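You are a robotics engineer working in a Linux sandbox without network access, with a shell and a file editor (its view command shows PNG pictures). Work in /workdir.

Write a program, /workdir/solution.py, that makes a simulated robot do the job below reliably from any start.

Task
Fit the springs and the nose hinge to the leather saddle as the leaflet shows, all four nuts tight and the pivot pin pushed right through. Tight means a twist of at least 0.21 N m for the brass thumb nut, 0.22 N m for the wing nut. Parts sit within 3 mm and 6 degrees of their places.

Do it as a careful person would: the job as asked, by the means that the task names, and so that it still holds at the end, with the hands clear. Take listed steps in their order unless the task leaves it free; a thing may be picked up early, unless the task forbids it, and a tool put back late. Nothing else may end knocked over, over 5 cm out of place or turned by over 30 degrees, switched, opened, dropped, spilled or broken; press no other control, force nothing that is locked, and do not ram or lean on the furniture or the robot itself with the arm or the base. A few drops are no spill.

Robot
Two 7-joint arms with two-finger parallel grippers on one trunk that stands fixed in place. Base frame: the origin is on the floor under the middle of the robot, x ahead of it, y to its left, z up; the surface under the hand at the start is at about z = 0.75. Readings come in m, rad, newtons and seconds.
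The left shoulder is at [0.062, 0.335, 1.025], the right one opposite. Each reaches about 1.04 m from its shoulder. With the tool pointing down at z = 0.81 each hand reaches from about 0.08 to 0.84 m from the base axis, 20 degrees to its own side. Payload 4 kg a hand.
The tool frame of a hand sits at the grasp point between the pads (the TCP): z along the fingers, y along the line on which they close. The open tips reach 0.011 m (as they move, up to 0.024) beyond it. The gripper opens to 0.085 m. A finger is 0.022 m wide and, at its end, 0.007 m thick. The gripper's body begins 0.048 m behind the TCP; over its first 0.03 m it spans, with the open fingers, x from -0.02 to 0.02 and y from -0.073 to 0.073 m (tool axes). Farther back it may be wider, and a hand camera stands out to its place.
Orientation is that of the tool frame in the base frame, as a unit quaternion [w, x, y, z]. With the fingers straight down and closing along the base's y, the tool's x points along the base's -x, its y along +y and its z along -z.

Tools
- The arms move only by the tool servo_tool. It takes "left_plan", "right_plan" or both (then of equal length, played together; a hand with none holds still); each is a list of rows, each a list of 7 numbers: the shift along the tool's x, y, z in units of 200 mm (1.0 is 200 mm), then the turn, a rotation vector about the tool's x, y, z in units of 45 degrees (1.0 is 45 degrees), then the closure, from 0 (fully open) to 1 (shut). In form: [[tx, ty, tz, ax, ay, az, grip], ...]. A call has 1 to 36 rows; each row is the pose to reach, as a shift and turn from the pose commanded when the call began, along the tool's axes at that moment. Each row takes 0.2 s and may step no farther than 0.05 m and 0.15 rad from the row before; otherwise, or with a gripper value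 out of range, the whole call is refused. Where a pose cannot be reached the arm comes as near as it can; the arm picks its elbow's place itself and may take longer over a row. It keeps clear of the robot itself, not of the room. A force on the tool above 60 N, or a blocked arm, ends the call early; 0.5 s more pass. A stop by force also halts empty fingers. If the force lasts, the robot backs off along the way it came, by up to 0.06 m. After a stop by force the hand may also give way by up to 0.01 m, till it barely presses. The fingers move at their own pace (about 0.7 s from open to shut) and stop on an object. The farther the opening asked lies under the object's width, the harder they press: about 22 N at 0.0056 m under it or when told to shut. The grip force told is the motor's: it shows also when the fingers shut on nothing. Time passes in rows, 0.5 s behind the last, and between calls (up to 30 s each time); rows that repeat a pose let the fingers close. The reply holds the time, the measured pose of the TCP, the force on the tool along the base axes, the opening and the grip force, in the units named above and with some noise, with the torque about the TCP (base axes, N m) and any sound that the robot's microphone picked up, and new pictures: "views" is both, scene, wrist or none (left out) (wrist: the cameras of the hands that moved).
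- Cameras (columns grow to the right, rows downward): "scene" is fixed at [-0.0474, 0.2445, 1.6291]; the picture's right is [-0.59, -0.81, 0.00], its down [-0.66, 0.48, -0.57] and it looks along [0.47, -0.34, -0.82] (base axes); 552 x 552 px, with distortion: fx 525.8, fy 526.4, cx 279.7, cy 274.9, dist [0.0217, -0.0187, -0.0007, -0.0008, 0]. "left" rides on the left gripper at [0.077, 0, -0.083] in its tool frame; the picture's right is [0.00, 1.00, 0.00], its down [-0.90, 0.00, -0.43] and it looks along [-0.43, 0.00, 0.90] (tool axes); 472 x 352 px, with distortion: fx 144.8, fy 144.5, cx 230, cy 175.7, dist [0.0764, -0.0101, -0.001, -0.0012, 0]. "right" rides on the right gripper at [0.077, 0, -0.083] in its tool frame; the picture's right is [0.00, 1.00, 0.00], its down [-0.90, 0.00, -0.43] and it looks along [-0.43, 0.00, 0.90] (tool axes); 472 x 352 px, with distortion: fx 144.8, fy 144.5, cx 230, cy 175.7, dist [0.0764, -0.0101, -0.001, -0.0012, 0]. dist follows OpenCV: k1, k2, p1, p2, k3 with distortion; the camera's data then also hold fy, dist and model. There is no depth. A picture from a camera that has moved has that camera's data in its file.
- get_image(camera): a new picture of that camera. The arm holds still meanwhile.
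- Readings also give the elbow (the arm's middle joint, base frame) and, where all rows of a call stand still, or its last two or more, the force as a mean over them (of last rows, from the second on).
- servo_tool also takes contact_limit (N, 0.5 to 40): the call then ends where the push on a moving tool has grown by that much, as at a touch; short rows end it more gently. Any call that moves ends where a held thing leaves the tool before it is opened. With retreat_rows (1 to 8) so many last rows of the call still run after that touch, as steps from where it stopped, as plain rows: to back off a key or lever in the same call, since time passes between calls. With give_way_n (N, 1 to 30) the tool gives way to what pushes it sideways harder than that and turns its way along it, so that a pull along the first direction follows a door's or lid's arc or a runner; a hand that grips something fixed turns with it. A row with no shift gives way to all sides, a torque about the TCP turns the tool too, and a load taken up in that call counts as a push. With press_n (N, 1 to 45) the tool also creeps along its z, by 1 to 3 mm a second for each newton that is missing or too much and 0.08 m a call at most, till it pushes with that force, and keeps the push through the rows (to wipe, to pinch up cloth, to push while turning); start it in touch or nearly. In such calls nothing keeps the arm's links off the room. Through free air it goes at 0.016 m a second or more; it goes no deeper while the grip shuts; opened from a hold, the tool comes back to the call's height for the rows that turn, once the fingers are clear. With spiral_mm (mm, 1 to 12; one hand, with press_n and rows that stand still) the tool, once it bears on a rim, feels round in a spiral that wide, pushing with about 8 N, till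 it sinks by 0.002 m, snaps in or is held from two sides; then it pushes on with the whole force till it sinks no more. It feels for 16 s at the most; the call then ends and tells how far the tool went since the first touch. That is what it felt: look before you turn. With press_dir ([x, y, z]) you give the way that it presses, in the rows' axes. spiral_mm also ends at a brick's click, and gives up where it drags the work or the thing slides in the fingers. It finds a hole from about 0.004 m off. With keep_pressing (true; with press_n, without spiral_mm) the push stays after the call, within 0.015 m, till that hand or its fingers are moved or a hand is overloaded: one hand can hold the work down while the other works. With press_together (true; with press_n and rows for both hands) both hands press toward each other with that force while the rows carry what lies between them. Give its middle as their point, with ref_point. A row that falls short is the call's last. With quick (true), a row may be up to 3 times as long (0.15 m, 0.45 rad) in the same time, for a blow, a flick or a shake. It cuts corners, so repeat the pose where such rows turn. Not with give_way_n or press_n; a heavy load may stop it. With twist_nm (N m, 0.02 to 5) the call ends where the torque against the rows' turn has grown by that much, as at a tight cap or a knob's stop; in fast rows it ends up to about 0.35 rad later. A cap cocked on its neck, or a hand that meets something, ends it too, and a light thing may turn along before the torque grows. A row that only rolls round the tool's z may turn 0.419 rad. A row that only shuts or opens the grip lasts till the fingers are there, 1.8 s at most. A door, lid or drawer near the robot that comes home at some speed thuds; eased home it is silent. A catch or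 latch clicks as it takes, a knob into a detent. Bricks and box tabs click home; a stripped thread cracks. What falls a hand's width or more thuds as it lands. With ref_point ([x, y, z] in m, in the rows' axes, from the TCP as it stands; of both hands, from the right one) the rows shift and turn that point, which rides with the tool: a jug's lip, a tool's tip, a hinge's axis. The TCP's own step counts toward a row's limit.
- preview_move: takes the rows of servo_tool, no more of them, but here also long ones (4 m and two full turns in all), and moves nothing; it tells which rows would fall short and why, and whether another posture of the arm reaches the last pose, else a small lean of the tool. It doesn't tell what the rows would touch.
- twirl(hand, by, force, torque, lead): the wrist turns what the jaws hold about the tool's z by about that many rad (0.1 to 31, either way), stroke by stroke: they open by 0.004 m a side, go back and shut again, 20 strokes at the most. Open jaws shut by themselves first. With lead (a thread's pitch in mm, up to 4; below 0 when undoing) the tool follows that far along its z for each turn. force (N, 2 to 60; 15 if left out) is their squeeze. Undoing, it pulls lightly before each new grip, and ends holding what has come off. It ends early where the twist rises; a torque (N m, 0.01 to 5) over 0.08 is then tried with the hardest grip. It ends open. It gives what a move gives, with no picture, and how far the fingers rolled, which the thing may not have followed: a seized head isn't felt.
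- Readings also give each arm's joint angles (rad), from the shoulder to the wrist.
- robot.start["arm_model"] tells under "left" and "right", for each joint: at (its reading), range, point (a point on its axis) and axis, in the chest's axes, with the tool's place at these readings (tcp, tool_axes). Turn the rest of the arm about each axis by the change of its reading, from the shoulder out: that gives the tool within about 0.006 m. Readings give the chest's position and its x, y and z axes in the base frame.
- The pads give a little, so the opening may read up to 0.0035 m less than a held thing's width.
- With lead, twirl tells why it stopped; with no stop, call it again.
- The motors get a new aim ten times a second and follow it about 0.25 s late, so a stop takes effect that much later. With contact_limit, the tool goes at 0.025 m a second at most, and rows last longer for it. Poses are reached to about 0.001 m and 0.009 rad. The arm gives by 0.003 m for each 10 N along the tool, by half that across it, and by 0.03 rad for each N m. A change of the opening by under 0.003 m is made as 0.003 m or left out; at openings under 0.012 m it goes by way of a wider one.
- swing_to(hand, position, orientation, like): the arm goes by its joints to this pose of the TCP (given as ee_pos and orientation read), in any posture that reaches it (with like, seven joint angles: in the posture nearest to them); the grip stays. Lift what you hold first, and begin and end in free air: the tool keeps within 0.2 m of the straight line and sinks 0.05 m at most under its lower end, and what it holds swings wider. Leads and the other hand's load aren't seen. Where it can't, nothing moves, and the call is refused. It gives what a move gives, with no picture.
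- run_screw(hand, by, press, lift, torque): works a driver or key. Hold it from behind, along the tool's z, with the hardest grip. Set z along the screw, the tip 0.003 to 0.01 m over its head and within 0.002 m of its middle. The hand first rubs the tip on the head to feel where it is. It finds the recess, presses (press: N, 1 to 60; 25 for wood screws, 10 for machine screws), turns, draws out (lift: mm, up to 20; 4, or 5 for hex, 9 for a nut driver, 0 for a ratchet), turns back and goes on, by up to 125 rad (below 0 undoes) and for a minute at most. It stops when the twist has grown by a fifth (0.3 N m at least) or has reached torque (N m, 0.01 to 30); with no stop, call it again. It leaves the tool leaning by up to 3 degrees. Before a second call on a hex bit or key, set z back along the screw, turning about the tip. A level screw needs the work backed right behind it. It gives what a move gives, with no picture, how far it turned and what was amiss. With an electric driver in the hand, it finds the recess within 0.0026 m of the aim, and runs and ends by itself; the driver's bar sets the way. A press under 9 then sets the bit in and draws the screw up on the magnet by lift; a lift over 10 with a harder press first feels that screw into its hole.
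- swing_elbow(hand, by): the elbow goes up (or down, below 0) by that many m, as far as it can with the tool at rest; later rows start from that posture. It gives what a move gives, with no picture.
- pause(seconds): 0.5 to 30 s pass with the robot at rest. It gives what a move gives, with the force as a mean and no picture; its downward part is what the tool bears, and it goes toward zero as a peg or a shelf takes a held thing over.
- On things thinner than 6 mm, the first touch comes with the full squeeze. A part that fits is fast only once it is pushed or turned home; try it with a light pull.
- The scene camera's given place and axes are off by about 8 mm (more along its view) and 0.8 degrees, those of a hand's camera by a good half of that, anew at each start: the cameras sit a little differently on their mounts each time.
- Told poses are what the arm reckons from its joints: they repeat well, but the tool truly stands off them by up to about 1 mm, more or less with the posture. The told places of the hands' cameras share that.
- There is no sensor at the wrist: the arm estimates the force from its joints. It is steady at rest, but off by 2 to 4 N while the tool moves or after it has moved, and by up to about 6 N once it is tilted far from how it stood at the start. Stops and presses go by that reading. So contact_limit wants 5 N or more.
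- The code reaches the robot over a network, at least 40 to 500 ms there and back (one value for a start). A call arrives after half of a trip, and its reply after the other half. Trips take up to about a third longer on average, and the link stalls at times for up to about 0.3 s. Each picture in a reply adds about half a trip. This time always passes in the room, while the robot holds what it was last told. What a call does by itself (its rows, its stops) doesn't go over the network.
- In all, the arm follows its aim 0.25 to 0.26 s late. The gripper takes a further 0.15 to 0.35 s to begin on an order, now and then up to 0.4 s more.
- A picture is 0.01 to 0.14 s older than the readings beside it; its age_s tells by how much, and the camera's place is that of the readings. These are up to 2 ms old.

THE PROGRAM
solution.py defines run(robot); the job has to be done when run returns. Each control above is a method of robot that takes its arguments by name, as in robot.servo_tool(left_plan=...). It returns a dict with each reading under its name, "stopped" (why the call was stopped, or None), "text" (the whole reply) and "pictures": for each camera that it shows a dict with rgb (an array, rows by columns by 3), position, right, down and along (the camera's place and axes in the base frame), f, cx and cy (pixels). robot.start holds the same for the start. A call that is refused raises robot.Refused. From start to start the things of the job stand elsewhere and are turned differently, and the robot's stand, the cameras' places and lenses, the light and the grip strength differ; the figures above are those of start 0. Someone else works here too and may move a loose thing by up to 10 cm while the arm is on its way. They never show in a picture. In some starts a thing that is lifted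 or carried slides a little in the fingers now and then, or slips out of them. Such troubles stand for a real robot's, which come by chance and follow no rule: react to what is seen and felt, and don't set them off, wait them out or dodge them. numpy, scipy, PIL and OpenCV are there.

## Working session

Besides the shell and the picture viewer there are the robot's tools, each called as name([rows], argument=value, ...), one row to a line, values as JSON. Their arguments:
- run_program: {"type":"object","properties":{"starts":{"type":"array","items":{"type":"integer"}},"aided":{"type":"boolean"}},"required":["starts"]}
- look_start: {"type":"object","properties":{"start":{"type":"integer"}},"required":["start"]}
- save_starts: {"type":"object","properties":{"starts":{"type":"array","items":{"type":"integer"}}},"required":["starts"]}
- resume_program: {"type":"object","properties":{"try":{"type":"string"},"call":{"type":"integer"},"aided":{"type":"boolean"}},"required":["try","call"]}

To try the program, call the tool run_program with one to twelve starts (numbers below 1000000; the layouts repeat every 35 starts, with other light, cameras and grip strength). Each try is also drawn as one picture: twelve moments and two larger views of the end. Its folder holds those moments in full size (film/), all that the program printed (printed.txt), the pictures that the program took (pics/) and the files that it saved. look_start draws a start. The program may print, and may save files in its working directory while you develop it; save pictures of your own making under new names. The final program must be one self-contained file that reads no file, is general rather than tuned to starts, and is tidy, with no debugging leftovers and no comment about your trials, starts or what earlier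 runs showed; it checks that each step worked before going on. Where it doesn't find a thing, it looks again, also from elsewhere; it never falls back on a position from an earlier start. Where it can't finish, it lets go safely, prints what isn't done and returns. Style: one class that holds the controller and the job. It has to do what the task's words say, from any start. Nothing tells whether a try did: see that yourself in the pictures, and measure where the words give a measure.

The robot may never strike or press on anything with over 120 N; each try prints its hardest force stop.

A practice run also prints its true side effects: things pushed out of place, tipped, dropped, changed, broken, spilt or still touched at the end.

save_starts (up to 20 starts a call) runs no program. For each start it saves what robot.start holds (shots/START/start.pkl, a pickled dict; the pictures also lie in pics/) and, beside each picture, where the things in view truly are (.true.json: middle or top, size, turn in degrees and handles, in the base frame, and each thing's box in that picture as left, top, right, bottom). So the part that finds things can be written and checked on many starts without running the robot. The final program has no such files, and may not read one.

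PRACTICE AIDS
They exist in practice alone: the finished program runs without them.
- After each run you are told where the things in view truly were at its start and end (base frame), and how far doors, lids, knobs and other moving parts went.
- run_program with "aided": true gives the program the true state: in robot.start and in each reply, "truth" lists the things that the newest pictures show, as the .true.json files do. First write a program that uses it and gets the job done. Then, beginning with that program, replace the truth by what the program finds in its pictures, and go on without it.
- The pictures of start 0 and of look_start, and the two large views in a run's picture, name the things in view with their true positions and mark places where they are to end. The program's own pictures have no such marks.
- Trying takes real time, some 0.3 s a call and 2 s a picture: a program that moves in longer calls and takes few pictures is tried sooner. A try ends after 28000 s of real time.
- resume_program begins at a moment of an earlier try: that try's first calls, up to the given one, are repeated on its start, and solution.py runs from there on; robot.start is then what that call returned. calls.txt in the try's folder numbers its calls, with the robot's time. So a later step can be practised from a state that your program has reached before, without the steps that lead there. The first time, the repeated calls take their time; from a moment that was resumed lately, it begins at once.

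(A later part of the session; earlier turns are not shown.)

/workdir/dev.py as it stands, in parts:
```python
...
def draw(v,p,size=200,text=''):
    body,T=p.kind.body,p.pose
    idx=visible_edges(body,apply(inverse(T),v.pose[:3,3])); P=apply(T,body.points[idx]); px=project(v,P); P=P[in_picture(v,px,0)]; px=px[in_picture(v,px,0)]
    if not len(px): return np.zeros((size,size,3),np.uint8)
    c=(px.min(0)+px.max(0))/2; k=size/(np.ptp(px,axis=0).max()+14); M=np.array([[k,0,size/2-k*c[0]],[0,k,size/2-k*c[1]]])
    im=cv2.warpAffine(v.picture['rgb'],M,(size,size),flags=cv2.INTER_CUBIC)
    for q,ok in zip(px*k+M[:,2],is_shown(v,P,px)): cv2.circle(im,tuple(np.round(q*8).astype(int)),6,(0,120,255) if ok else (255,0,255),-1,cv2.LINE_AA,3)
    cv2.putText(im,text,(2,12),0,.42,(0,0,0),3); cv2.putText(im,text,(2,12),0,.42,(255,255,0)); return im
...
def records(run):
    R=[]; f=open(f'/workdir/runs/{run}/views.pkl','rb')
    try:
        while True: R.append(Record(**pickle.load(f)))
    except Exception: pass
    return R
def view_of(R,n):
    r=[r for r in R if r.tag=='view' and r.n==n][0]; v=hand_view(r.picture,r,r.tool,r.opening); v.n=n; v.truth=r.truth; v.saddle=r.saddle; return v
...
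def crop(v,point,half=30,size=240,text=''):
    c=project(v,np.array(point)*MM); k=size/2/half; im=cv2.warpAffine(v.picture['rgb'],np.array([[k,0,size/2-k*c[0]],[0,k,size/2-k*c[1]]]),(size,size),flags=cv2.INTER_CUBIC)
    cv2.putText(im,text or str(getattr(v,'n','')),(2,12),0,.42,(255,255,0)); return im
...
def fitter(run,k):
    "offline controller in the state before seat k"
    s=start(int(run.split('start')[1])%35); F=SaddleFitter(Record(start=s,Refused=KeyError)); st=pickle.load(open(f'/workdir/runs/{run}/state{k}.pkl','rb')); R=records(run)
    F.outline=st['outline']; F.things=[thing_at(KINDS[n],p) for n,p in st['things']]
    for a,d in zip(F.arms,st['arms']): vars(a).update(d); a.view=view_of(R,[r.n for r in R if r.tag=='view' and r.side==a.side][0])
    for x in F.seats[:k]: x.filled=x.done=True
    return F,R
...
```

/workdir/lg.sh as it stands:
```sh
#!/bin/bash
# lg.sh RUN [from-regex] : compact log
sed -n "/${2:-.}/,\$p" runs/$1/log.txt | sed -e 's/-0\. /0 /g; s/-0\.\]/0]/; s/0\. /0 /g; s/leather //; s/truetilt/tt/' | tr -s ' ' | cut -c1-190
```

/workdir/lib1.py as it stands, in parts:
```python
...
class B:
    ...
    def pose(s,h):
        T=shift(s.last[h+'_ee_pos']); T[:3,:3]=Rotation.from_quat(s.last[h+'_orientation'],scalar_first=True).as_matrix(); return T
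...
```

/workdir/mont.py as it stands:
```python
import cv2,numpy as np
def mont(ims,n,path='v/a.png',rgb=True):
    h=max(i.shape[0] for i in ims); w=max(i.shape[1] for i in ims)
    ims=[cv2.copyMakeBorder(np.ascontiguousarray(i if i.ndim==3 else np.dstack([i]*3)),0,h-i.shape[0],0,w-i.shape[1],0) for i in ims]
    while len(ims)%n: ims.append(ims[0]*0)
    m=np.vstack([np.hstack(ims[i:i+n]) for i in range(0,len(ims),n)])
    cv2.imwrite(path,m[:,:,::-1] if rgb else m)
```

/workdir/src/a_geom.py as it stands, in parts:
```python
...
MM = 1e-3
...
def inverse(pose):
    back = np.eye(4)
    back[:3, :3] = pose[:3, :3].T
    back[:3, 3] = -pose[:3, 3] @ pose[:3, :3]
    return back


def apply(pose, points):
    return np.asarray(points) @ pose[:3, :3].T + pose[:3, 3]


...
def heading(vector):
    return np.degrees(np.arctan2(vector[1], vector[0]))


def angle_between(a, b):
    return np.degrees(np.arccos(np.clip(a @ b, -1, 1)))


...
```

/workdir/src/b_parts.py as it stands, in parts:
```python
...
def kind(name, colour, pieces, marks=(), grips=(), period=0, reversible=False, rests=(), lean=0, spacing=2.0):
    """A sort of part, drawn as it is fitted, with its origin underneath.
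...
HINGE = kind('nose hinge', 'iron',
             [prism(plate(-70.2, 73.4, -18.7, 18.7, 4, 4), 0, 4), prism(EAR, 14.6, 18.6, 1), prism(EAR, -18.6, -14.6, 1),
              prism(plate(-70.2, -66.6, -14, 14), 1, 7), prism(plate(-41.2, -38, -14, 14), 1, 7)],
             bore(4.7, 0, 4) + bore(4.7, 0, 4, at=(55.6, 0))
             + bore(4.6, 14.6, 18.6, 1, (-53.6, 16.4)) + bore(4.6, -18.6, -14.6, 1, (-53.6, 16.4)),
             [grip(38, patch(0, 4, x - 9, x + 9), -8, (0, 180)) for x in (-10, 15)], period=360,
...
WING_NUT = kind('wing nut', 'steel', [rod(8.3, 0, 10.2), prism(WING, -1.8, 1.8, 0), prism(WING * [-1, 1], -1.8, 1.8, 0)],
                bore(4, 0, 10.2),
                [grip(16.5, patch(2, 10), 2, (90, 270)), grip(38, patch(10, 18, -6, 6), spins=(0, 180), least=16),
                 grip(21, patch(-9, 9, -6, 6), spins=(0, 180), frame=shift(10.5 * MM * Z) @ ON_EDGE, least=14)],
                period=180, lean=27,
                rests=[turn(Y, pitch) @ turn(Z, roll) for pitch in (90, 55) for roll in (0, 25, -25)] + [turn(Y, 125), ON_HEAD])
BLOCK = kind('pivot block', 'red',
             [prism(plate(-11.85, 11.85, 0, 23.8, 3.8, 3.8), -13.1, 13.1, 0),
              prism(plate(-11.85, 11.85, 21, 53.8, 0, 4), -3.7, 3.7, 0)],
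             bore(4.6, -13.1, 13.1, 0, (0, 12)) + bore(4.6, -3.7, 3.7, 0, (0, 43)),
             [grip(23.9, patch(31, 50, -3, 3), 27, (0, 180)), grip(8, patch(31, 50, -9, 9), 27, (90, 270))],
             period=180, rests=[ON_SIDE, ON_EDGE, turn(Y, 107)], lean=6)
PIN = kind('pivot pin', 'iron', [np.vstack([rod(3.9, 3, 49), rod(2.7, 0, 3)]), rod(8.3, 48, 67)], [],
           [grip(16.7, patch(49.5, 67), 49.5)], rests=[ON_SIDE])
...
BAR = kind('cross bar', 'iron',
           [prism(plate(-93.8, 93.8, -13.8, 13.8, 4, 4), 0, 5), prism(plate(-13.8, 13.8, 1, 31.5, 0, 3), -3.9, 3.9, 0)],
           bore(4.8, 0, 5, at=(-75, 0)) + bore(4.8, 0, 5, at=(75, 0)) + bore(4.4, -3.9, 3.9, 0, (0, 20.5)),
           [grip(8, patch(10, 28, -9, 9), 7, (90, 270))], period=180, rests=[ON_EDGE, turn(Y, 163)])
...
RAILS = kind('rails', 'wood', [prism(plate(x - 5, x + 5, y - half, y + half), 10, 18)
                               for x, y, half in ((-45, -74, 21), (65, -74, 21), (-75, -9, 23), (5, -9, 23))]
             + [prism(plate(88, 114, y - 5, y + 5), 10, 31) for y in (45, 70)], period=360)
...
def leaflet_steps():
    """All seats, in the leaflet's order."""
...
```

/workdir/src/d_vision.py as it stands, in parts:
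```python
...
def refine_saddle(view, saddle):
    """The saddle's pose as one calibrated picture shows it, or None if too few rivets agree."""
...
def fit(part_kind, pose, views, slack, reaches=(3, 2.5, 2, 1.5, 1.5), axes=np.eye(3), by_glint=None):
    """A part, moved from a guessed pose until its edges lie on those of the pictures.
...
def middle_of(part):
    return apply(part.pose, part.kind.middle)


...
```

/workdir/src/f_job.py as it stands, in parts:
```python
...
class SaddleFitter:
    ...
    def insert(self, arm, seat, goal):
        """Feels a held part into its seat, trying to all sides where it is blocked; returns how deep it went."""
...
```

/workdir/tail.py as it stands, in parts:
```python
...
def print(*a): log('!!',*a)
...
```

```bash
cd /workdir; sed -n '/^def without/,$p' src/d_vision.py
```

```text
def without(view, shape, pose):
    """The view in which a shape of convex pieces hides what is behind it and no longer passes for metal."""
    camera = inverse(pose) @ view.pose
    eye, rays, free = camera[:3, 3], view.rays @ camera[:3, :3].T, view.free.copy()
    for piece, faces in zip(shape.pieces, shape.planes):
        toward = unit(piece.mean(0) - eye)
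        spread = (unit(piece - eye) @ toward).min()
        near = rays @ toward > (spread if spread > 0 else -1)
        free[near] = np.minimum(free[near], first_hit(faces, eye, rays[near]))
    classes = view.classes.copy()
    classes[cv2.resize(np.float32(free < view.free), classes.shape[1::-1]) > 0, :2] = 0
    return Record(**{**vars(view), 'free': free, 'classes': classes})


def masking(view, things):
    for thing in things:
        view = without(view, thing.kind.body, thing.pose)
    return view


def is_shown(view, points, pixels):
    cells = np.clip(pixels / 2 + 0.25, 0, np.array(view.free.shape[::-1]) - 1).astype(int)
    distances = np.linalg.norm(points - view.pose[:3, 3], axis=-1)
    return in_picture(view, pixels) & (distances < view.free[cells[..., 1], cells[..., 0]] + 4 * MM)


def colours_at(view, points, method=cv2.INTER_LINEAR):
    """The colours at a two-dimensional array of points, and which of these the picture shows."""
    pixels = project(view, points)
    return sample(view.smooth, pixels, method), is_shown(view, points, pixels)


def level_grid(x0, x1, y0, y1, z, cell):
    x, y = np.meshgrid(np.arange(x0, x1, cell), np.arange(y0, y1, cell))
    return np.dstack([x, y, np.full(x.shape, z)])


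# ---------------------------------------------------------------- the saddle

def rough_saddle(views):
    """The saddle's pose from its brown rim round a grey plate."""
    cell, half = 3 * MM, 80
    grid = level_grid(0.1, 1.1, -0.7, 0.7, TABLE + PLATE_TOP, cell)
    ridges, counts = 0, 0
    for view in views:
        colour, shown = colours_at(view, grid)
        redness = np.log((colour[..., 0] + 8) / (colour[..., 1] + 8))
        ridges += np.minimum(cv2.morphologyEx(redness, cv2.MORPH_TOPHAT, np.ones((13, 13))), 0.4) / 0.4 * shown
        counts += shown
    ridges = np.float32(ridges / np.maximum(counts, 1))
    matches = []
    for yaw in range(-45, 46, 2):
        outline = [np.int32((apply(turn(Z, yaw), RIVETS)[:, :2] / cell + half) * 8)]
        rim = cv2.polylines(np.zeros((2 * half + 1,) * 2, np.float32), outline, True, 1, 1, shift=3)
        inside = cv2.fillPoly(rim * 0, outline, 1, shift=3)
        band = cv2.erode(inside, np.ones((5, 5))) - cv2.erode(inside, np.ones((11, 11)))
        _, score, _, (column, row) = cv2.minMaxLoc(cv2.filter2D(ridges, -1, rim / rim.sum() - band / band.sum()))
        matches.append((shift(*grid[row, column, :2], TABLE) @ turn(Z, yaw), score))
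    return max(matches, key=lambda match: match[1])[0]


def rivets_seen(view, saddle, scales=(1,)):
    """The brass rivets that a picture shows near a guess of the saddle's pose: their places on it and their pixels."""
    grid = level_grid(-0.245, 0.105, -0.16, 0.16, RIVETS[0, 2], 0.5 * MM)
    colour, shown = colours_at(view, apply(saddle, grid), cv2.INTER_CUBIC)
    yellow = 1.3 * colour[..., 1] - colour[..., 2]
    blobs = cv2.GaussianBlur(yellow, (0, 0), 3) - cv2.GaussianBlur(yellow, (0, 0), 5)
    peaks = ((blobs == cv2.dilate(blobs, np.ones((17, 17)))) & (blobs > 3) & shown
             & (colour[..., 0] > 1.15 * colour[..., 2]) & (colour[..., 0] > colour[..., 1]))
    spots, pixels = grid[peaks][:, :2], project(view, apply(saddle, grid[peaks]))
    best = 0, None
    for yaw, scale in itertools.product(range(-8, 9), scales):
        places = apply(turn(Z, yaw), RIVETS)[:, :2] * scale
        offsets = (spots[:, None] - places).reshape(-1, 2)
        offsets = offsets[np.linalg.norm(offsets, axis=1) < 0.03]
        if len(offsets):
            votes = np.exp(-0.5 * ((offsets[:, None] - offsets) ** 2).sum(2) / (1.5 * MM) ** 2).sum(1)
            if votes.max() > best[0]:
                best = votes.max(), places + offsets[votes.argmax()]
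    if best[0] < 4:
        return RIVETS[:0], pixels[:0]
    distances, nearest = cKDTree(spots).query(best[1])
    return RIVETS[distances < 3 * MM], pixels[nearest[distances < 3 * MM]]


def slid(pose, step):
    """A pose moved on the table by x and y (mm) and a turn."""
    return pose @ nudge([step[0], step[1], 0, 0, 0, step[2]])


def softened(errors):
    """Residuals whose squares grow only slowly for outliers."""
    return np.sign(errors) * np.sqrt(4 * np.log1p(errors ** 2 / 4))


def calibrate(views, saddle):
    """The camera's true place on its mount and the saddle's pose, from views taken with one hand."""
    sightings = [(view, *rivets_seen(view, saddle, np.arange(0.94, 1.061, 0.015))) for view in views]
    sightings = [sighting for sighting in sightings if len(sighting[1]) >= 10]
    if len(sightings) < 2:
        return None

    def residuals(x, noise):
        errors = []
        for (view, places, pixels), play in zip(sightings, x[9:].reshape(-1, 6)):
            view.pose = view.told @ nudge(x[:6] + play)
            errors.append((project(view, apply(slid(saddle, x[6:9]), places)) - pixels).ravel() / noise)
        return np.r_[softened(np.concatenate(errors)), x[:6] / [4, 4, 8, 0.5, 0.5, 0.5],
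                     (x[9:].reshape(-1, 6) / [0.5, 0.5, 0.5, 0.05, 0.05, 0.05]).ravel()]

    x = np.zeros(9 + 6 * len(sightings))
    for noise in (2, 0.2):
        x = least_squares(residuals, x, args=(noise,)).x
    return nudge(x[:6]), slid(saddle, x[6:9])


def colour_cast(views, saddle):
    """How a camera renders the grey of the saddle's plate."""
    points = apply(saddle, level_grid(-0.06, 0.04, -0.04, 0.04, PLATE_TOP, 4 * MM))
    grey = np.median(np.vstack([colour[shown] for colour, shown in (colours_at(view, points) for view in views)]), 0)
    return grey / grey.mean()


def refine_saddle(view, saddle):
    """The saddle's pose as one calibrated picture shows it, or None if too few rivets agree."""
    places, pixels = rivets_seen(view, saddle)
    if len(places) < 6:
        return None

    def errors(x):
        return (project(view, apply(raised(slid(saddle, x), x[3] * MM), places)) - pixels).ravel()

    x = np.zeros(4)
    for noise in (10, 1, 0.2):
        x = least_squares(lambda x: np.r_[softened(errors(x) / noise), x[3] / 0.3], x).x
    return slid(saddle, x) if (np.abs(errors(x)).reshape(-1, 2).max(1) < 0.8).sum() >= 6 else None


# ---------------------------------------------------------------- fitting models to pictures

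def inner_points(part_kind, count):
    skin = part_kind.body.skin
    return skin[np.linspace(0, len(skin) - 1, count).astype(int)] * 0.9 + part_kind.middle * 0.1


def colour_share(part_kind, pose, views):
    """How much of what the pictures show in a part's place has the part's colour."""
    points = apply(pose, inner_points(part_kind, 100))[None]
    matches = np.concatenate([sample(view.classes, pixels)[is_shown(view, points, pixels), part_kind.colour]
                              for view in views for pixels in [project(view, points)]])
    return matches.sum() / (len(matches) + 1) / 100


def edges_near(view, pixels, normals, reach):
    """How far along each normal the picture has an edge, and how clear that edge is (0 to 1)."""
    steps = np.arange(-reach - 1, reach + 1.01, 0.5)
    across = pixels[:, None] + normals[:, None] * steps[:, None]
    along = normals[:, None, ::-1] * [0.5, -0.5]
    ahead, behind = (sample(view.smooth, across + side * along, cv2.INTER_CUBIC) for side in (1, -1))
    profile = (ahead + behind) / 2
    rise = np.linalg.norm(profile[:, 2:] - profile[:, :-2], axis=2)
    peak = (rise[:, 1:-1] >= rise[:, :-2]) & (rise[:, 1:-1] > rise[:, 2:])
    clarity = peak * rise[:, 1:-1] ** 2 / (rise[:, 1:-1] ** 2 + 3 * ((ahead - behind)[:, 2:-2] ** 2).sum(2) + 100)
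    best = (clarity * rise[:, 1:-1] ** 0.3 * np.exp(-1.4 * (steps[2:-2] / reach) ** 2)).argmax(1)
    each = np.arange(len(best))
    before, at, after = (rise[each, best + k] for k in range(3))
    offsets = steps[best + 2] + np.clip(0.25 * (before - after) / np.minimum(before - 2 * at + after, -1e-6), -0.25, 0.25)
    return offsets, clarity[each, best]


def edge_offsets(part_kind, pose, view, index, reach):
    """Per edge sample: its miss in pixels, the edge's clarity, its length, and how the miss changes with the pose."""
    points = apply(pose, part_kind.body.points[index])
    probes = project(view, points[:, None] + np.vstack([0 * X, X, Y, Z]) * 0.1 * MM)
    shown = is_shown(view, points, probes[:, 0])
    slopes = (probes[:, 1:] - probes[:, :1]) * 10
    runs = np.einsum('nk,nkj->nj', part_kind.body.runs[index] @ pose[:3, :3].T / MM, slopes)
    normals = unit(runs)[:, ::-1] * [1, -1]
    pull = np.einsum('nkj,nj->nk', slopes, normals)
    levers = np.radians(points - apply(pose, part_kind.middle)) / MM
    misses, clarity = edges_near(view, probes[:, 0], normals, reach)
    lengths = np.linalg.norm(runs, axis=1) * (0.8 * shown + 0.2 * in_picture(view, probes[:, 0]))
    return np.c_[misses, clarity * shown, lengths, np.linalg.norm(levers[:, :2], axis=1), pull, np.cross(levers, pull)]


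def fit(part_kind, pose, views, slack, reaches=(3, 2.5, 2, 1.5, 1.5), axes=np.eye(3), by_glint=None):
    """A part, moved from a guessed pose until its edges lie on those of the pictures.

    Slack is how far it is expected to shift (mm) along the axes and to turn about them.
    Its support, from 0 to 1, is the share of its edges, of all directions, that the pictures bear out.
    A lying spacer mirrors the table, so that often only its glint is seen.
    """
    if by_glint is None and part_kind is SPACER and abs(pose[2, 2]) < 0.7:
        return max((fit(part_kind, pose, views, slack, reaches, axes, way) for way in (False, True)), key=score_of)
    moved = np.zeros(6)
    spread = np.kron(np.eye(2), axes) / slack
    stiffness = spread @ spread.T
    for count, reach in enumerate([*reaches, 1.5]):
        if count % 3 == 0:
            up = pose[2, :3] if by_glint else None
            seen = [visible_edges(part_kind.body, apply(inverse(pose), view.pose[:3, 3]), up) for view in views]
        found = np.vstack([edge_offsets(part_kind, pose, view, index, reach) for view, index in zip(views, seen)])
        (misses, clarity, lengths, levers), rates = found[:, :4].T, found[:, 4:]
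        if count < len(reaches):
            weighted = rates.T * clarity * np.minimum(lengths / 2, 1) / ((0.25 * reach) ** 2 + misses ** 2)
            step = np.linalg.solve(weighted @ rates + stiffness, weighted @ misses - stiffness @ moved)
            moved += step
            middle = apply(pose, part_kind.middle)
            pose = shift(middle) @ nudge(step) @ shift(-middle) @ pose
    ways = np.radians(np.arange(0, 180, 30))
    shares = np.c_[unit(rates[:, :2]) @ [np.cos(ways), np.sin(ways)], levers / levers.max()] ** 4 * lengths[:, None]
    supports = (clarity * np.exp(-2 * misses ** 2)) @ shares / (shares.sum(0) + 5)
    support = np.sqrt(supports.min() * supports.mean())
    return Record(kind=part_kind, pose=pose, support=support,
                  score=support * min(1, 0.4 + (0.7 if part_kind in (BLOCK, WASHER) else 1.5) * colour_share(part_kind, pose, views)))


def score_of(part):
    return part.score


def best_spin(part_kind, pose, views, slack):
    """A fit that is tried at several turns where the part's winding shows them."""
    spins = range(0, 360, 90) if part_kind is SPRING else [0]
    return max((fit(part_kind, pose @ turn(Z, spin), views, slack) for spin in spins), key=score_of)


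def middle_of(part):
    return apply(part.pose, part.kind.middle)


def foot_of(part):
    return apply(part.pose, part.kind.corners)[:, 2].min()


# ---------------------------------------------------------------- searching the table

LAYER = 4.5 * MM
WIDE_FIT = (4, 4, 4, 10, 10, 10), (5, 4, 3, 2.5, 2, 1.5)


def edge_volume(views, bounds, layers, level=TABLE, cell=2 * MM):
    """How well the pictures agree on a level edge, for eight directions, and on each colour, in layers over a surface."""
    grid = level_grid(*bounds, level, cell)
    votes = np.zeros((8 + len(COLOURS), layers, *grid.shape[:2]), np.int8)
    for layer in range(layers):
        field, tint, weights = 0, 0, 0.02
        for view in views:
            points = grid + layer * LAYER * Z
            pixels = project(view, points)
            flat, shown = sample(view.smooth, pixels), is_shown(view, points, pixels)
            slope = cv2.Sobel(flat, -1, 1, 0, scale=1 / 8) + 1j * cv2.Sobel(flat, -1, 0, 1, scale=1 / 8)
            weight = np.float32(shown * unit(view.pose[:3, 3] - points)[..., 2] ** 6)
            field += weight * (slope ** 2).sum(2) / ((np.abs(slope) ** 2).sum(2) + 100)
            tint += weight[..., None] * sample(view.classes, pixels)
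            weights += weight
        votes[:8, layer] = [-100 * (field * np.exp(-0.25j * np.pi * k)).real / weights for k in range(8)]
        votes[8:, layer] = tint.transpose(2, 0, 1) / weights
    return Record(grid=grid, cell=cell, open=np.ones(grid.shape[:2], np.uint8), votes=votes[:8], tints=votes[8:])


def guesses(part_kind, volume, count, variants=2):
    """The poses at which a part's edges, as seen from above, gather the most votes."""
    layers, rows, columns = volume.votes[0].shape
    votes = [each.ravel() for each in [*volume.votes, volume.tints[part_kind.colour]]]
    poses, ceiling = [], (layers - 5.6) * LAYER
    for rest in part_kind.rests:
        rest = rest @ shift(-part_kind.middle)
        rest = raised(rest, -apply(rest, part_kind.corners)[:, 2].min())
        index = visible_edges(part_kind.body, apply(inverse(rest), 0.5 * Z))
        points, runs = apply(rest, part_kind.body.points[index]), part_kind.body.runs[index] @ rest[:3, :3].T
        reached = np.cumsum(np.linalg.norm(runs[:, :2], axis=1) * (points[:, 2] < ceiling))
        chosen = np.searchsorted(reached, (np.arange(60) + 0.5) / 60 * reached[-1])
        inner = apply(rest, inner_points(part_kind, 24))
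        points, runs = np.vstack([points[chosen], inner[inner[:, 2] < ceiling]]), runs[chosen]
        period = part_kind.period if abs(rest[2, 2]) > 0.999 else 360
        if part_kind.reversible and abs(rest[2, 2]) < 0.001:
            period = 180
        yaws = np.arange(0, period or 1, np.clip(np.degrees(4 * MM / part_kind.radius), 2, 15))
        peaks = []
        for yaw in yaws:
            cells = np.round(apply(turn(Z, yaw), points) / [volume.cell, volume.cell, LAYER]).astype(int)
            total = np.zeros((6, rows, columns), np.int16)
            ways = np.round((heading(runs.T) + yaw) / 22.5).astype(int) % 8
            for offset, way in itertools.zip_longest(cells @ [1, columns, rows * columns], ways, fillvalue=8):
                shifted = votes[way][max(offset, 0):offset + total.size]
                total.ravel()[max(-offset, 0):][:len(shifted)] += shifted
            top = total.max(0) * volume.open
            spots = np.argwhere((top == cv2.dilate(top, np.ones((5, 5)))) & (top > top.max() // 2))
            peaks += [(top[row, column], yaw, volume.grid[row, column] + total[:, row, column].argmax() * LAYER * Z)
                      for row, column in spots[np.argsort(-top[tuple(spots.T)])[:count]]]
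        kept = []
        for _, yaw, place in sorted(peaks, key=lambda peak: -peak[0]):
            rivals = [other for other, there in kept if np.linalg.norm((place - there)[:2]) < 0.5 * part_kind.radius]
            if len(kept) < count and len(rivals) < variants and all(abs(wrap(yaw - other)) > 25 for other in rivals):
                kept.append((yaw, place))
        poses += [shift(place) @ turn(Z, yaw) @ rest for yaw, place in kept]
    return poses


def best_views(views, point, count=4):
    showing = [view for view in views if is_shown(view, point, project(view, point))]
    showing.sort(key=lambda view: np.linalg.norm(view.pose[:3, 3] - point))
    return [view for view in showing if view.side == showing[0].side][:count]


def candidates(part_kind, volume, views, count):
    """Distinct places where the pictures may show a part, the likeliest first."""
    parts = []
    for pose in guesses(part_kind, volume, count):
        near = best_views(views, apply(pose, part_kind.middle)) or views
        if part_kind.grips:
            parts.append(fit(part_kind, pose, near, (4, 4, 4, 6, 6, 8)))
        else:
            parts.append(fit(part_kind, raised(pose, TABLE - pose[2, 3]), near, (9, 9, 1, 0.2, 0.2, 3), (9, 6, 4, 3, 2, 1.5)))
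    return parts


def overlap(part, other):
    """Whether two parts would take up the same room."""
    if np.linalg.norm(middle_of(part) - middle_of(other)) > part.kind.radius + other.kind.radius:
        return False
    outlines = [cv2.convexHull(np.float32(apply(each.pose, each.kind.corners)[:, :2] / MM)) for each in (part, other)]
    return cv2.intersectConvexConvex(*outlines)[0] > 0.6 * min(cv2.contourArea(outline) for outline in outlines)


def choose(parts, wanted, taken=()):
    """The best supported of the candidate parts, one for each of the wanted kinds."""
    wanted, chosen = list(wanted), []
    for part in sorted(parts, key=lambda part: -part.score * (0.55 if part.kind is SPACER else 1)):
        if part.score > 0.2 and part.kind in wanted and not any(overlap(part, other) for other in [*taken, *chosen]):
            wanted.remove(part.kind)
            chosen.append(part)
    return chosen


def close_off(volume, things, and_floor):
    """Takes out of the search the votes that known things, and the floor beside the table, account for."""
    grey = (cv2.blur(np.float32(volume.tints[0, 0]), (5, 5)) > 50) & and_floor
    taken = cv2.dilate(cv2.erode(np.uint8(grey), np.ones((31, 31))), np.ones((41, 41)))
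    borders = np.zeros_like(taken)
    for thing in things:
        for piece in thing.kind.body.pieces:
            if apply(thing.pose, piece)[:, 2].max() < volume.grid[0, 0, 2] + MM:
                continue
            outline = cv2.convexHull(np.int32((apply(thing.pose, piece) - volume.grid[0, 0])[:, :2] / volume.cell + 0.5))
            if thing.kind is BOARD:
                cv2.polylines(borders, [outline], True, 1)
            else:
                cv2.fillConvexPoly(taken, outline, 1)
    volume.open &= 1 - taken
    volume.tints[:, :, taken > 0] = 0
    for votes in volume.votes:
        votes[:, cv2.dilate(taken | borders, np.ones((5, 5))) > 0] //= 3


def search(views, bounds, wanted, known, level=TABLE):
    """Finds one thing for each of the wanted kinds within bounds, large ones first."""
    found = []
    for stage in ((LEAFLET, BOARD), (BAR, HINGE, SPRING), (BLOCK, CUP, WASHER, PIN, THUMB_NUT, WING_NUT, SPACER)):
        missing = [each for each in wanted if each in stage]
        if not missing:
            continue
        known_parts = [thing for thing in known + found if thing.kind is not BOARD]
        masked = [masking(view, known_parts) for view in views]
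        volume = edge_volume(masked, bounds, 21 if SPRING in missing else 16, level)
        for count in (6, 20):
            close_off(volume, known + found, LEAFLET not in stage and level == TABLE)
            parts = [part for each in stage if each in missing
                     for part in candidates(each, volume, masked, count + 4 * missing.count(each))]
            for part in choose(parts, missing, [thing for thing in known + found if thing.kind.grips]):
                missing.remove(part.kind)
                found.append(part)
    return found


def around(point, reach):
    return point[0] - reach, point[0] + reach, point[1] - reach, point[1] + reach


def search_all(views, bounds, wanted, known, on_saddle=True):
    """Finds the wanted kinds within bounds, on the table or on the saddle's plate."""
    found = search(views, bounds, wanted, known)
    parts = [each for each in wanted if each.grips]
    if on_saddle:
        saddle = next(thing for thing in known if thing.kind is SADDLE)
        found += [each for each in search(views, around(middle_of(saddle), 0.16), parts, known, TABLE + PLATE_TOP)
                  if surface_under(middle_of(each)[None], [saddle])[0] > TABLE]
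    return [each for each in found if not each.kind.grips] + choose(found, parts)


def surface_under(points, things, inset=0):
    """The height of the table, board or saddle plate under each point."""
    heights = np.full(len(points), TABLE)
    for thing in things:
        if thing.kind in (BOARD, SADDLE):
            local = apply(inverse(thing.pose), points) * [1, 1, 0]
            for piece, faces in zip(thing.kind.body.pieces[:3], thing.kind.body.planes):
                walls = faces[np.abs(faces[:, 2]) < 0.5]
                heights[(local @ walls[:, :3].T + walls[:, 3]).max(1) < -inset] = TABLE + piece[:, 2].max()
    return heights


def hover_gap(part, things):
    corners = apply(part.pose, part.kind.corners)
    return (corners[:, 2] - surface_under(corners, [thing for thing in things
                                                    if thing.kind is BOARD or corners[:, 2].min() > TABLE + 0.03], 2 * MM)).min()


def unrolled(pose):
    """The pose spun about its own z so that its y lies level."""
    return pose @ turn(Z, np.degrees(np.arctan(pose[2, 1] / pose[2, 0])) if abs(pose[2, 0]) > 1e-6 else 0)


def levelled(part):
    """The part's pose with the axis that is nearest to upright made exactly so."""
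    pose = part.pose if part.kind.period else unrolled(part.pose)
    axis = pose[:3, np.abs(pose[2, :3]).argmax()]
    axis = axis * np.sign(axis[2])
    return shift(middle_of(part)) @ turn(unit(np.cross(axis, Z)), angle_between(axis, Z)) @ shift(-middle_of(part)) @ pose


def pinpoint(part, views, others):
    """The exact pose of a part near its known place, from close views."""
    def likelihood(each):
        gap, level = hover_gap(each, others), np.allclose(levelled(each)[:3, 2], each.pose[:3, 2], atol=1e-3)
        afloat = 0.9 if part.kind in (WASHER, HINGE, PIN, BAR) else 0.7
        return (each.score * (0.7 if gap < -4 * MM else afloat if gap > 3 * MM else 1)
                * (1 if level else 0.68 if part.kind in (SPRING, SPACER) else 0.86)
                * (1 if each.pose[2, 2] > 0.9 else 0.93 if each.pose[2, 2] > -0.7 else 0.8))

    def at_rest(each):
        rest = Record(kind=part.kind, pose=levelled(each))
        gap = hover_gap(rest, others)
        grounded = abs(gap) < (6 if part.kind in (SPRING, SPACER) else 3) * MM
        return best_spin(part.kind, raised(rest.pose, -gap * grounded), views, (3, 3, 0.001 if grounded else 3, 0.001, 0.001, 8))

    middle = middle_of(part)
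    floor = TABLE + PLATE_TOP if foot_of(part) > TABLE + 0.035 else TABLE
    volume = edge_volume(views, around(middle, part.kind.radius + 0.025), 21, floor, 1.5 * MM)
    volume.open[np.linalg.norm((volume.grid - middle)[..., :2], axis=2) > 0.025] = 0
    fits = [fit(part.kind, pose, views, *WIDE_FIT) for pose in [part.pose] + guesses(part.kind, volume, 4, 4)]
    best = max(fits, key=likelihood)
    centre = shift(middle_of(best))
    fits += [fit(part.kind, centre @ turn(Z, flip) @ turn(axis, degrees) @ inverse(centre) @ best.pose, views, *WIDE_FIT)
             for flip in (0, 180) for axis in best.pose[:3, :3].T for degrees in (22, -22)]
    fits = [best_spin(part.kind, each.pose, views, (3, 3, 3, 8, 8, 8)) for each in sorted(fits, key=likelihood)[-5:]]
    return max(fits + [at_rest(each) for each in fits], key=likelihood)


def has_moved(part, view):
    """Whether one more picture speaks against a part's known place."""
    still = fit(part.kind, part.pose, [view], [0.2] * 6, (1.5, 1.5))
    seen = fit(part.kind, part.pose, [view], (3, 3, 0.05, 0.05, 0.05, 3), (5, 4, 3, 2, 1.5))
    return still.score < max(0.12, 0.5 * seen.score)


def part_in_hand(part_kind, pose, view):
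    """The pose of a held part, which may have slid or turned between the pads; None if it is not made out."""
    fits = [fit(part_kind, raised(pose, -drop * MM), [view], (2, 1, 1, 0.3, 2, 0.3), axes=view.tool[:3, :3]) for drop in (0, 3, 6)]
    seen = max(fits, key=lambda each: each.score * (1.3 if each is fits[0] else 1))
    return seen.pose if seen.score > 0.2 else None


def find_rails(views, boards):
    """The rails and the cradle that one of the boards carries."""
    return max((fit(RAILS, board.pose @ turn(Z, yaw), best_views(views, middle_of(board)) or views, [0.3] * 6, (2,))
                for board in boards for yaw in (0, 180)), key=lambda rails: rails.support)
```

```bash
cd /workdir; ./lg.sh 034_start54 "SEAT 4" | head -24; cat > /tmp/q2.py <<'EOF'
import sys; sys.path.insert(0,'/workdir')
from dev import *
ims=[]
F,R=fitter('034_start54',4)
for t in F.things:
    if t.kind in(HINGE,BAR,PIN,BLOCK,WING_NUT,RAILS): print(t.kind.name,middle_of(t)*1e3,angle_between(t.pose[:3,2],Z))
for n in (138,139,140): ims.append(crop(view_of(R,n),(515,-442,780),85,420))
F,R=fitter('034_start22',6)
for t in F.things:
    if t.kind in(HINGE,BAR,PIN,BLOCK,WING_NUT,RAILS): print(t.kind.name,middle_of(t)*1e3,angle_between(t.pose[:3,2],Z))
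for n in (177,178,179): ims.append(crop(view_of(R,n),(545,-380,758),70,420))
mont(ims,3)
EOF
python /tmp/q2.py
```

```text
182 492 SEAT 4 nose hinge on the nose studs real 533
193 513 pinpoint nose hinge 0.55 [ 515.5 -442.2 780.3] tilt 19 roll 19 err[-0.5 -1.2 0.3] tt 20 pic 48
193 513 plan wing nut right down [ 405.2 -230.3 753.8] 27 tilt 1/63 cost 44 spare 14 fall 0 w38
198 538 push take short -0.5 calls 1 [0 0.1 1.5]
200 542 held 38.5 32.4
207 558 push put_down short 9.2 calls 2 [-1.1 -0.8 3.2]
219 582 pinpoint nose hinge 0.54 [ 515.5 -442.1 780.2] tilt 19 roll 19 err[-0.5 -1.1 0.2] tt 20 pic 53
228 596 pinpoint nose hinge 0.56 [ 515.4 -442.3 780.5] tilt 19 roll 19 err[-0.6 -1.3 0.5] tt 20 pic 56
228 596 !! nose hinge on the nose studs: there is no way to take the nose hinge.
238 613 pinpoint nose hinge 0.53 [ 515.6 -442.2 780.6] tilt 20 roll 20 err[-0.4 -1.2 0.6] tt 20 pic 59
247 627 pinpoint nose hinge 0.52 [ 515.4 -442.3 780.2] tilt 19 roll 19 err[-0.6 -1.3 0.2] tt 20 pic 62
247 627 !! nose hinge on the nose studs: there is no way to take the nose hinge.
257 646 pinpoint nose hinge 0.57 [ 515.3 -442.3 780.2] tilt 20 roll 20 err[-0.7 -1.3 0.2] tt 20 pic 65
266 660 pinpoint nose hinge 0.59 [ 515.4 -442.2 780.6] tilt 20 roll 20 err[-0.6 -1.2 0.6] tt 20 pic 68
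266 660 !! nose hinge on the nose studs: there is no way to take the nose hinge.
276 678 pinpoint nose hinge 0.56 [ 515.4 -442.2 780.4] tilt 19 roll 19 err[-0.6 -1.2 0.4] tt 20 pic 71
285 692 pinpoint nose hinge 0.56 [ 515.5 -442.2 780.3] tilt 19 roll 19 err[-0.5 -1.2 0.3] tt 20 pic 74
285 692 !! nose hinge on the nose studs: there is no way to take the nose hinge.
295 709 pinpoint nose hinge 0.50 [ 515.4 -442.2 779.7] tilt 19 roll 19 err[-0.6 -1.2 -0.3] tt 20 pic 77
304 723 pinpoint nose hinge 0.55 [ 515.6 -442.2 780.1] tilt 19 roll 19 err[-0.4 -1.2 0.1] tt 20 pic 80
304 723 !! nose hinge on the nose studs: there is no way to take the nose hinge.
314 740 pinpoint nose hinge 0.50 [ 515.6 -442.3 780.3] tilt 19 roll 19 err[-0.4 -1.3 0.3] tt 20 pic 83
323 754 pinpoint nose hinge 0.56 [ 515.5 -442.1 780.6] tilt 19 roll 19 err[-0.5 -1.1 0.6] tt 20 pic 86
323 754 !! nose hinge on the nose studs: there is no way to take the nose hinge.
wing nut [ 479.65 -330.27  768.48] 90.15411332825346
wing nut [ 395.2  -335.67  758.84] 87.6600732200311
pivot block [ 611.57 -588.75  777.44] 0.3806350483137181
cross bar [ 679.17 -493.1   784.35] 0.4876246597322596
pivot pin [ 691.15 -352.76  780.05] 89.70936672166252
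nose hinge [ 519.4  -441.52  774.45] 1.9905888659670972
rails [ 618.99 -419.77  769.92] 0.4062831127058856
cross bar [ 660.96 -655.63  771.23] 5.580319696119357
pivot block [ 464.05 -436.86  777.04] 0.5691586260750775
wing nut [ 545.62 -380.18  758.31] 88.82971869256043
pivot pin [ 779.48 -474.8   777.44] 85.52687219271941
rails [ 684.19 -504.08  769.42] 0.34424094071637185
```

View /workdir/v/a.png

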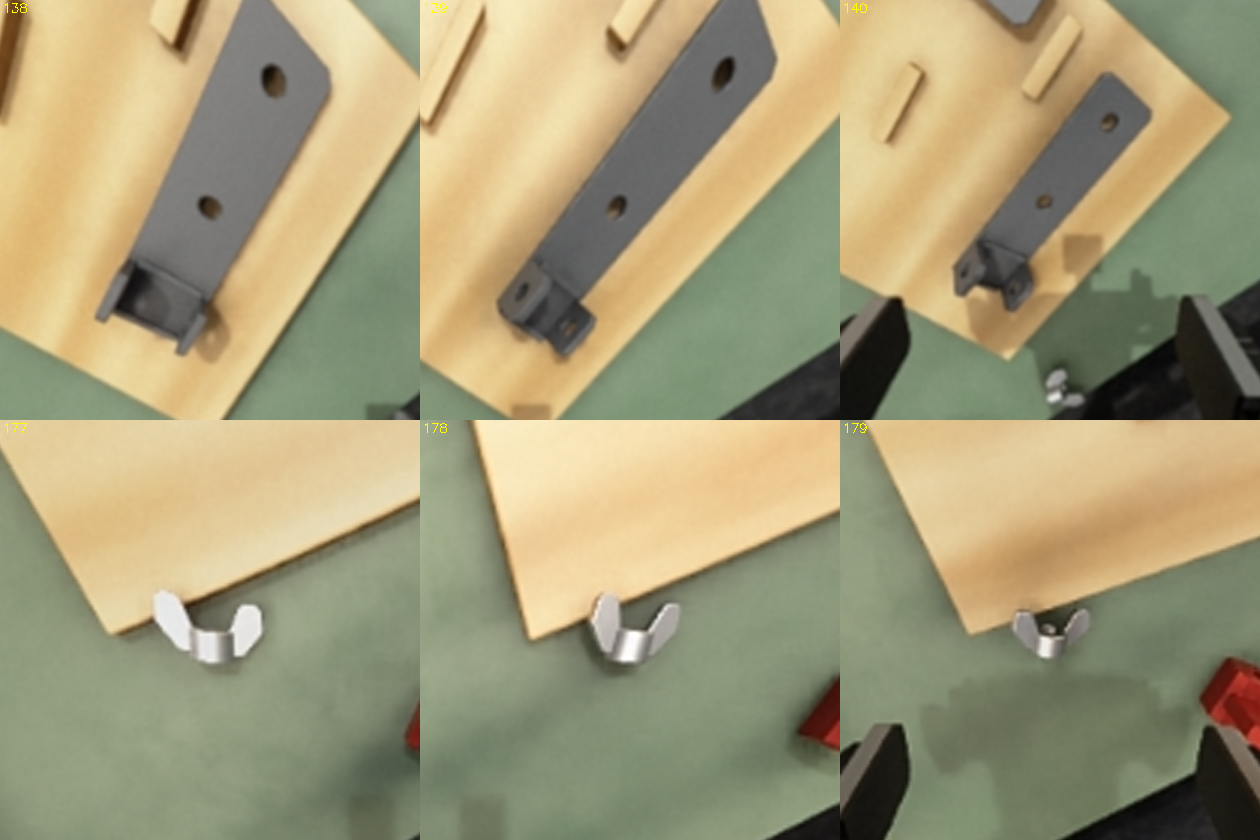

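```bash
cd /workdir; ./lg.sh 034_start58 "SEAT 4" | head -75 | cut -c1-130; grep -c . runs/034_start58/log.txt; ./lg.sh 034_start58 "SEAT 7" | grep -v "push insert" | sed -n 8,40p | cut -c1-130
```

```text
167 421 SEAT 4 nose hinge on the nose studs real 585
178 442 pinpoint nose hinge 0.57 [ 564.1 -474.8 782.6] tilt 0 roll -0 err[ 1.1 -1.8 0.6] tt 0 pic 41
178 442 plan nose hinge right seat tilt 0/0 cost -9 spare 14 fall 0 w38
183 457 push take short 0.1 calls 1 [ 0.5 -0.6 0.9]
185 461 held 38.1 20.6
191 471 inhand [-0.1 0.9 0 0.4] pic 43
191 471 saddle [ 0.5 -0.9 0 ]
194 480 push insert short 2.3 calls 2 [ 0.1 -2.4 0.2]
200 486 fit is_seated 0.61 [-1.1 0.6 -0.1 -0.5 -1. 0 ] pic 44
200 486 SEAT 5 wing nut on the rear nose stud real 650
211 504 pinpoint wing nut 0.44 [ 545.5 -396.7 770.5] tilt 0 roll 0 pic 47
211 504 plan wing nut right seat tilt 0/0 cost -6 spare 14 fall 0 w16
216 521 push take short -0.7 calls 1 [ 0.6 -1.8 1.7]
218 524 held 16.8 21.3
222 531 inhand [ 0.2 0.9 -0.7 1.5] pic 49
222 531 saddle [ 0.6 0.8 0 ]
225 537 push start_nut short 8.3 calls 2 [ 0.7 -1.5 2.2]
229 543 push start_nut short 5.9 calls 2 [ 0.5 -1.8 1.7]
276 681 stop servo_tool stopped in row 28 (right hand): the torque grew by the amount asked; the commanded pose is now the measure
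281 688 wrench True 5 0.66
283 692 SEAT 6 wing nut on the front nose stud real 988
294 720 pinpoint wing nut 0.44 [ 446.4 -479.3 759.3] tilt 93 roll -22 pic 52
294 720 plan wing nut right down [ 475.2 -414.8 768.8] 93 tilt 3/3 cost 44 spare 14 fall 0 w21
299 743 push take short -0.1 calls 1 [ 1.4 -1.1 1.3]
301 748 push take short 4.0 calls 2 [ 0.5 -1.1 1.7]
304 753 held 16.8 21.0
309 764 push put_down short 9.0 calls 2 [ 0.1 -1. 2.3]
321 782 pinpoint wing nut 0.47 [ 469. -403.6 768.4] tilt 90 roll -19 pic 57
321 782 plan wing nut right down [ 471.5 -405. 763.8] 27 tilt 0/63 cost 44 spare 14 fall 0 w38
326 803 push take short -0.4 calls 1 [ 0.4 -1.8 1. ]
328 808 push take short 2.5 calls 2 [ 0.4 -1.1 2.2]
331 814 held 37.4 20.8
338 829 stop servo_tool stopped in row 25 (right hand): the held thing left the tool; the commanded pose is now the measured one
340 833 push put_down short 5.8 calls 3 [0.9 0.1 1.5]
352 855 pinpoint wing nut 0.46 [ 472.5 -413.7 770.5] tilt 0 roll 0 pic 62
352 855 plan wing nut right seat tilt 0/0 cost -6 spare 14 fall 0 w16
357 871 push take short 0.2 calls 1 [ 1.7 -0.1 2.3]
359 874 held 16.8 20.5
363 882 inhand [-0.2 -0.4 -0.3 2.1] pic 64
363 882 saddle [-0.9 0 -0.1]
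366 888 push start_nut short 7.5 calls 2 [ 0.6 -2. 1.9]
370 894 push start_nut short 4.8 calls 2 [ 1.3 -2.8 3.8]
413 1012 stop servo_tool stopped in row 10 (right hand): the torque grew by the amount asked; the commanded pose is now the measur
429 1036 wrench False 16 0.13
435 1056 stop servo_tool stopped in row 28 (right hand): the torque grew by the amount asked; the commanded pose is now the measur
440 1063 wrench True 5 0.56
442 1067 SEAT 7 pivot block in the clevis real 1424
455 1089 pinpoint pivot block 0.59 [ 673.5 -283.8 776.9] tilt 0 roll 0 err[ 0.5 -1.8 -0.1] tt 0 pic 67
455 1089 plan pivot block right seat tilt 0/0 cost -17 spare 14 fall 0 w24
462 1110 push take short -0.2 calls 1 [-0.2 -1.6 1.1]
464 1113 held 24.1 21.0
469 1122 inhand [ 0.7 0.1 -1.4 0.8] pic 69
469 1122 saddle [ 0.3 -0.1 -0.1]
472 1128 push insert short 26.4 calls 2 [ 1.5 -2.7 -1. ]
476 1134 push insert short 26.1 calls 2 [ 1.3 -2.6 -0.8]
481 1143 push insert short 25.3 calls 3 [ 0.6 -1.4 0.3]
485 1149 push insert short 25.3 calls 2 [-0.3 -1.8 0.9]
489 1155 push insert short 25.0 calls 2 [ 0.1 -1.4 0.7]
493 1161 push insert short 24.7 calls 2 [ 2.3 -1.3 0.8]
499 1171 push insert short 23.8 calls 4 [ 2.1 -1.8 0.3]
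504 1179 push insert short 23.3 calls 3 [ 1.9 -2.3 -1. ]
509 1188 push insert short 22.4 calls 3 [ 0 -1.7 1.3]
514 1196 push insert short 22.2 calls 3 [-0.1 -1.8 0.4]
519 1204 push insert short 22.3 calls 3 [ 0.3 -1.6 1. ]
523 1210 push insert short 22.7 calls 2 [ 0.3 -1. 0.7]
527 1217 push insert short 22.8 calls 2 [ 0 -1.3 1.1]
531 1223 push insert short 23.0 calls 2 [-1. -1. -0.1]
535 1229 push insert short 22.5 calls 2 [-0.5 -1.7 1. ]
540 1238 push insert short 22.1 calls 3 [ 0 -0.9 -0.3]
544 1244 push insert short 21.2 calls 2 [ 2.1 -1.6 0.6]
548 1250 push insert short 20.7 calls 2 [ 1.6 -2.1 2.1]
552 1256 push insert short 20.3 calls 2 [ 0.5 -3.6 0.4]
556 1263 push insert short 20.0 calls 2 [ 0.4 -1.9 1.2]
560 1269 push insert short 19.7 calls 2 [ 0.5 -2.5 1.8]
564 1276 push insert short 19.9 calls 2 [-0.3 -2. 2.8]
740
629 1379 !! pivot block in the clevis: the pivot block in the clevis does not go in.
633 1385 inhand None pic 70
636 1394 push put_down short 10.8 calls 2 [ 0.4 -1.5 2.8]
648 1415 saddle [0.2 0.5 0.4]
648 1415 fit is_seated 0.09 [ 0.6 -0.6 -1.4 -1.3 -2.9 0.3] pic 73
657 1426 pinpoint pivot block 0.52 [457.4 -29.7 776.9] tilt 0 roll -0 err[ 1.4 -0.7 -0.1] tt 0 pic 76
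657 1426 plan pivot block right seat tilt 0/0 cost -17 spare 14 fall 0 w24
664 1447 push take short -0.1 calls 1 [-0.5 -1.9 1.8]
666 1450 held 24.1 21.1
670 1455 inhand [ 0.7 -0.3 -0.8 0.1] pic 78
670 1455 saddle [-0.4 -0.5 -0.5]
823 1697 !! pivot block in the clevis: the pivot block in the clevis does not go in.
827 1703 inhand [ 1.3 -0.4 5.5 2.5] pic 79
830 1713 push put_down short 4.2 calls 2 [ 0.7 -1.7 2. ]
842 1735 saddle [ 0.4 -1.4 -0.2]
842 1735 fit is_seated 0.09 [ 0.4 -0.9 -0.9 -1.3 -2.9 -0.5] pic 82
851 1748 pinpoint pivot block 0.52 [456.7 -24.7 776.9] tilt 0 roll -0 err[ 1.7 -0.7 -0.1] tt 0 pic 85
851 1748 plan pivot block right seat tilt 0/0 cost -17 spare 14 fall 0 w24
858 1771 push take short 0.1 calls 1 [ 1.8 -1.7 2.9]
860 1774 held 24.1 20.7
864 1779 inhand [ 0.6 0.4 -0.4 0.5] pic 87
864 1779 saddle [-0.4 1.2 0.4]
1026 2038 !! pivot block in the clevis: the pivot block in the clevis does not go in.
1030 2044 inhand None pic 88
1033 2053 push put_down short 9.5 calls 2 [-0.4 -2.5 2.7]
1045 2075 saddle [ 0.3 -2.4 -0.6]
1045 2075 fit is_seated 0.09 [ 0.8 -0.5 -1.4 -1.8 -3.3 0.5] pic 91
1054 2087 pinpoint pivot block 0.57 [472.8 -31.6 776.9] tilt 0 roll 0 err[ 0.8 -0.6 -0.1] tt 0 pic 94
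1054 2087 plan pivot block right seat tilt 0/0 cost -17 spare 14 fall 0 w24
1061 2105 push take short -0.2 calls 1 [ 0.3 -0.1 1.4]
1063 2109 held 24.1 21.1
1067 2114 inhand [-0.3 1.3 0.1 1. ] pic 96
1067 2114 saddle [0.3 2.7 0.8]
```

```bash
cd /workdir; cat > /tmp/q3.py <<'EOF'
import sys; sys.path.insert(0,'/workdir')
from dev import *
ims=[]
seats=leaflet_steps()
for run in ('034_start58','034_start39','034_start2','034_start14','034_start41'):
  R=records(run)
  pics=[r.pics[-1] for r in R if r.tag=='inhand' and r.kind=='pivot block'][:2]+[r.pics[-1] for r in R if r.tag=='is_seated' and r.kind=='nose hinge'][:1]+[r.pics[-1] for r in R if r.tag=='inhand' and r.kind=='pivot pin'][:1]
  for n in sorted(pics):
    v=view_of(R,n); S=refine_saddle(v,v.saddle); goal=S@seats[4].pose
    h=fit(HINGE,goal,[v],(2,2,.3,.3,.3,2))
    tr=[t for t in v.truth if t['name']=='nose hinge']
    print(run,n,f'{h.score:.2f}','clevis',(apply(inverse(S)@h.pose,np.array([-53.6,0,16.4])*MM))*1e3,'yaw',round(heading((inverse(S)@h.pose)[:,0]),1),'saddle yaw',round(heading(S[:,0]),1),[(t['centre'],t.get('yaw'),t.get('turn')) for t in tr])
    if run.endswith('58'): ims.append(draw(v,h,400,str(n)))
mont(ims,3)
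print(tr)
EOF
python /tmp/q3.py
```

```text
034_start58 44 0.59 clevis [-188.38    0.59   78.87] yaw -0.0 saddle yaw 0.1 [([0.521, -0.119, 0.827], -90.0, None)]
034_start58 69 0.26 clevis [-187.66    1.59   80.07] yaw -1.2 saddle yaw -0.1 [([0.522, -0.119, 0.827], -92.0, None)]
034_start58 70 0.29 clevis [-187.88    0.41   80.33] yaw -0.2 saddle yaw 0.0 [([0.522, -0.119, 0.827], -92.0, None)]
034_start39 44 0.50 clevis [-188.4    -0.18   79.53] yaw -0.0 saddle yaw 0.2 [([0.521, 0.03, 0.827], -90.0, None)]
034_start39 64 0.24 clevis [-188.61   -0.01   79.65] yaw -0.3 saddle yaw 0.2 [([0.522, 0.03, 0.827], -91.0, None)]
034_start39 70 0.35 clevis [-188.53    0.92   79.49] yaw -1.1 saddle yaw 0.2 [([0.522, 0.03, 0.827], -91.0, None)]
034_start2 47 0.59 clevis [-188.4    -0.15   79.61] yaw 0.0 saddle yaw 0.4 [([0.421, -0.07, 0.827], -90.0, None)]Traceback (most recent call last):
  File "/tmp/q3.py", line 9, in <module>
    v=view_of(R,n); S=refine_saddle(v,v.saddle); goal=S@seats[4].pose
                                                      ~^~~~~~~~~~~~~~
ValueError: matmul: Input operand 0 does not have enough dimensions (has 0, gufunc core with signature (n?,k),(k,m?)->(n?,m?) requires 1)
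```

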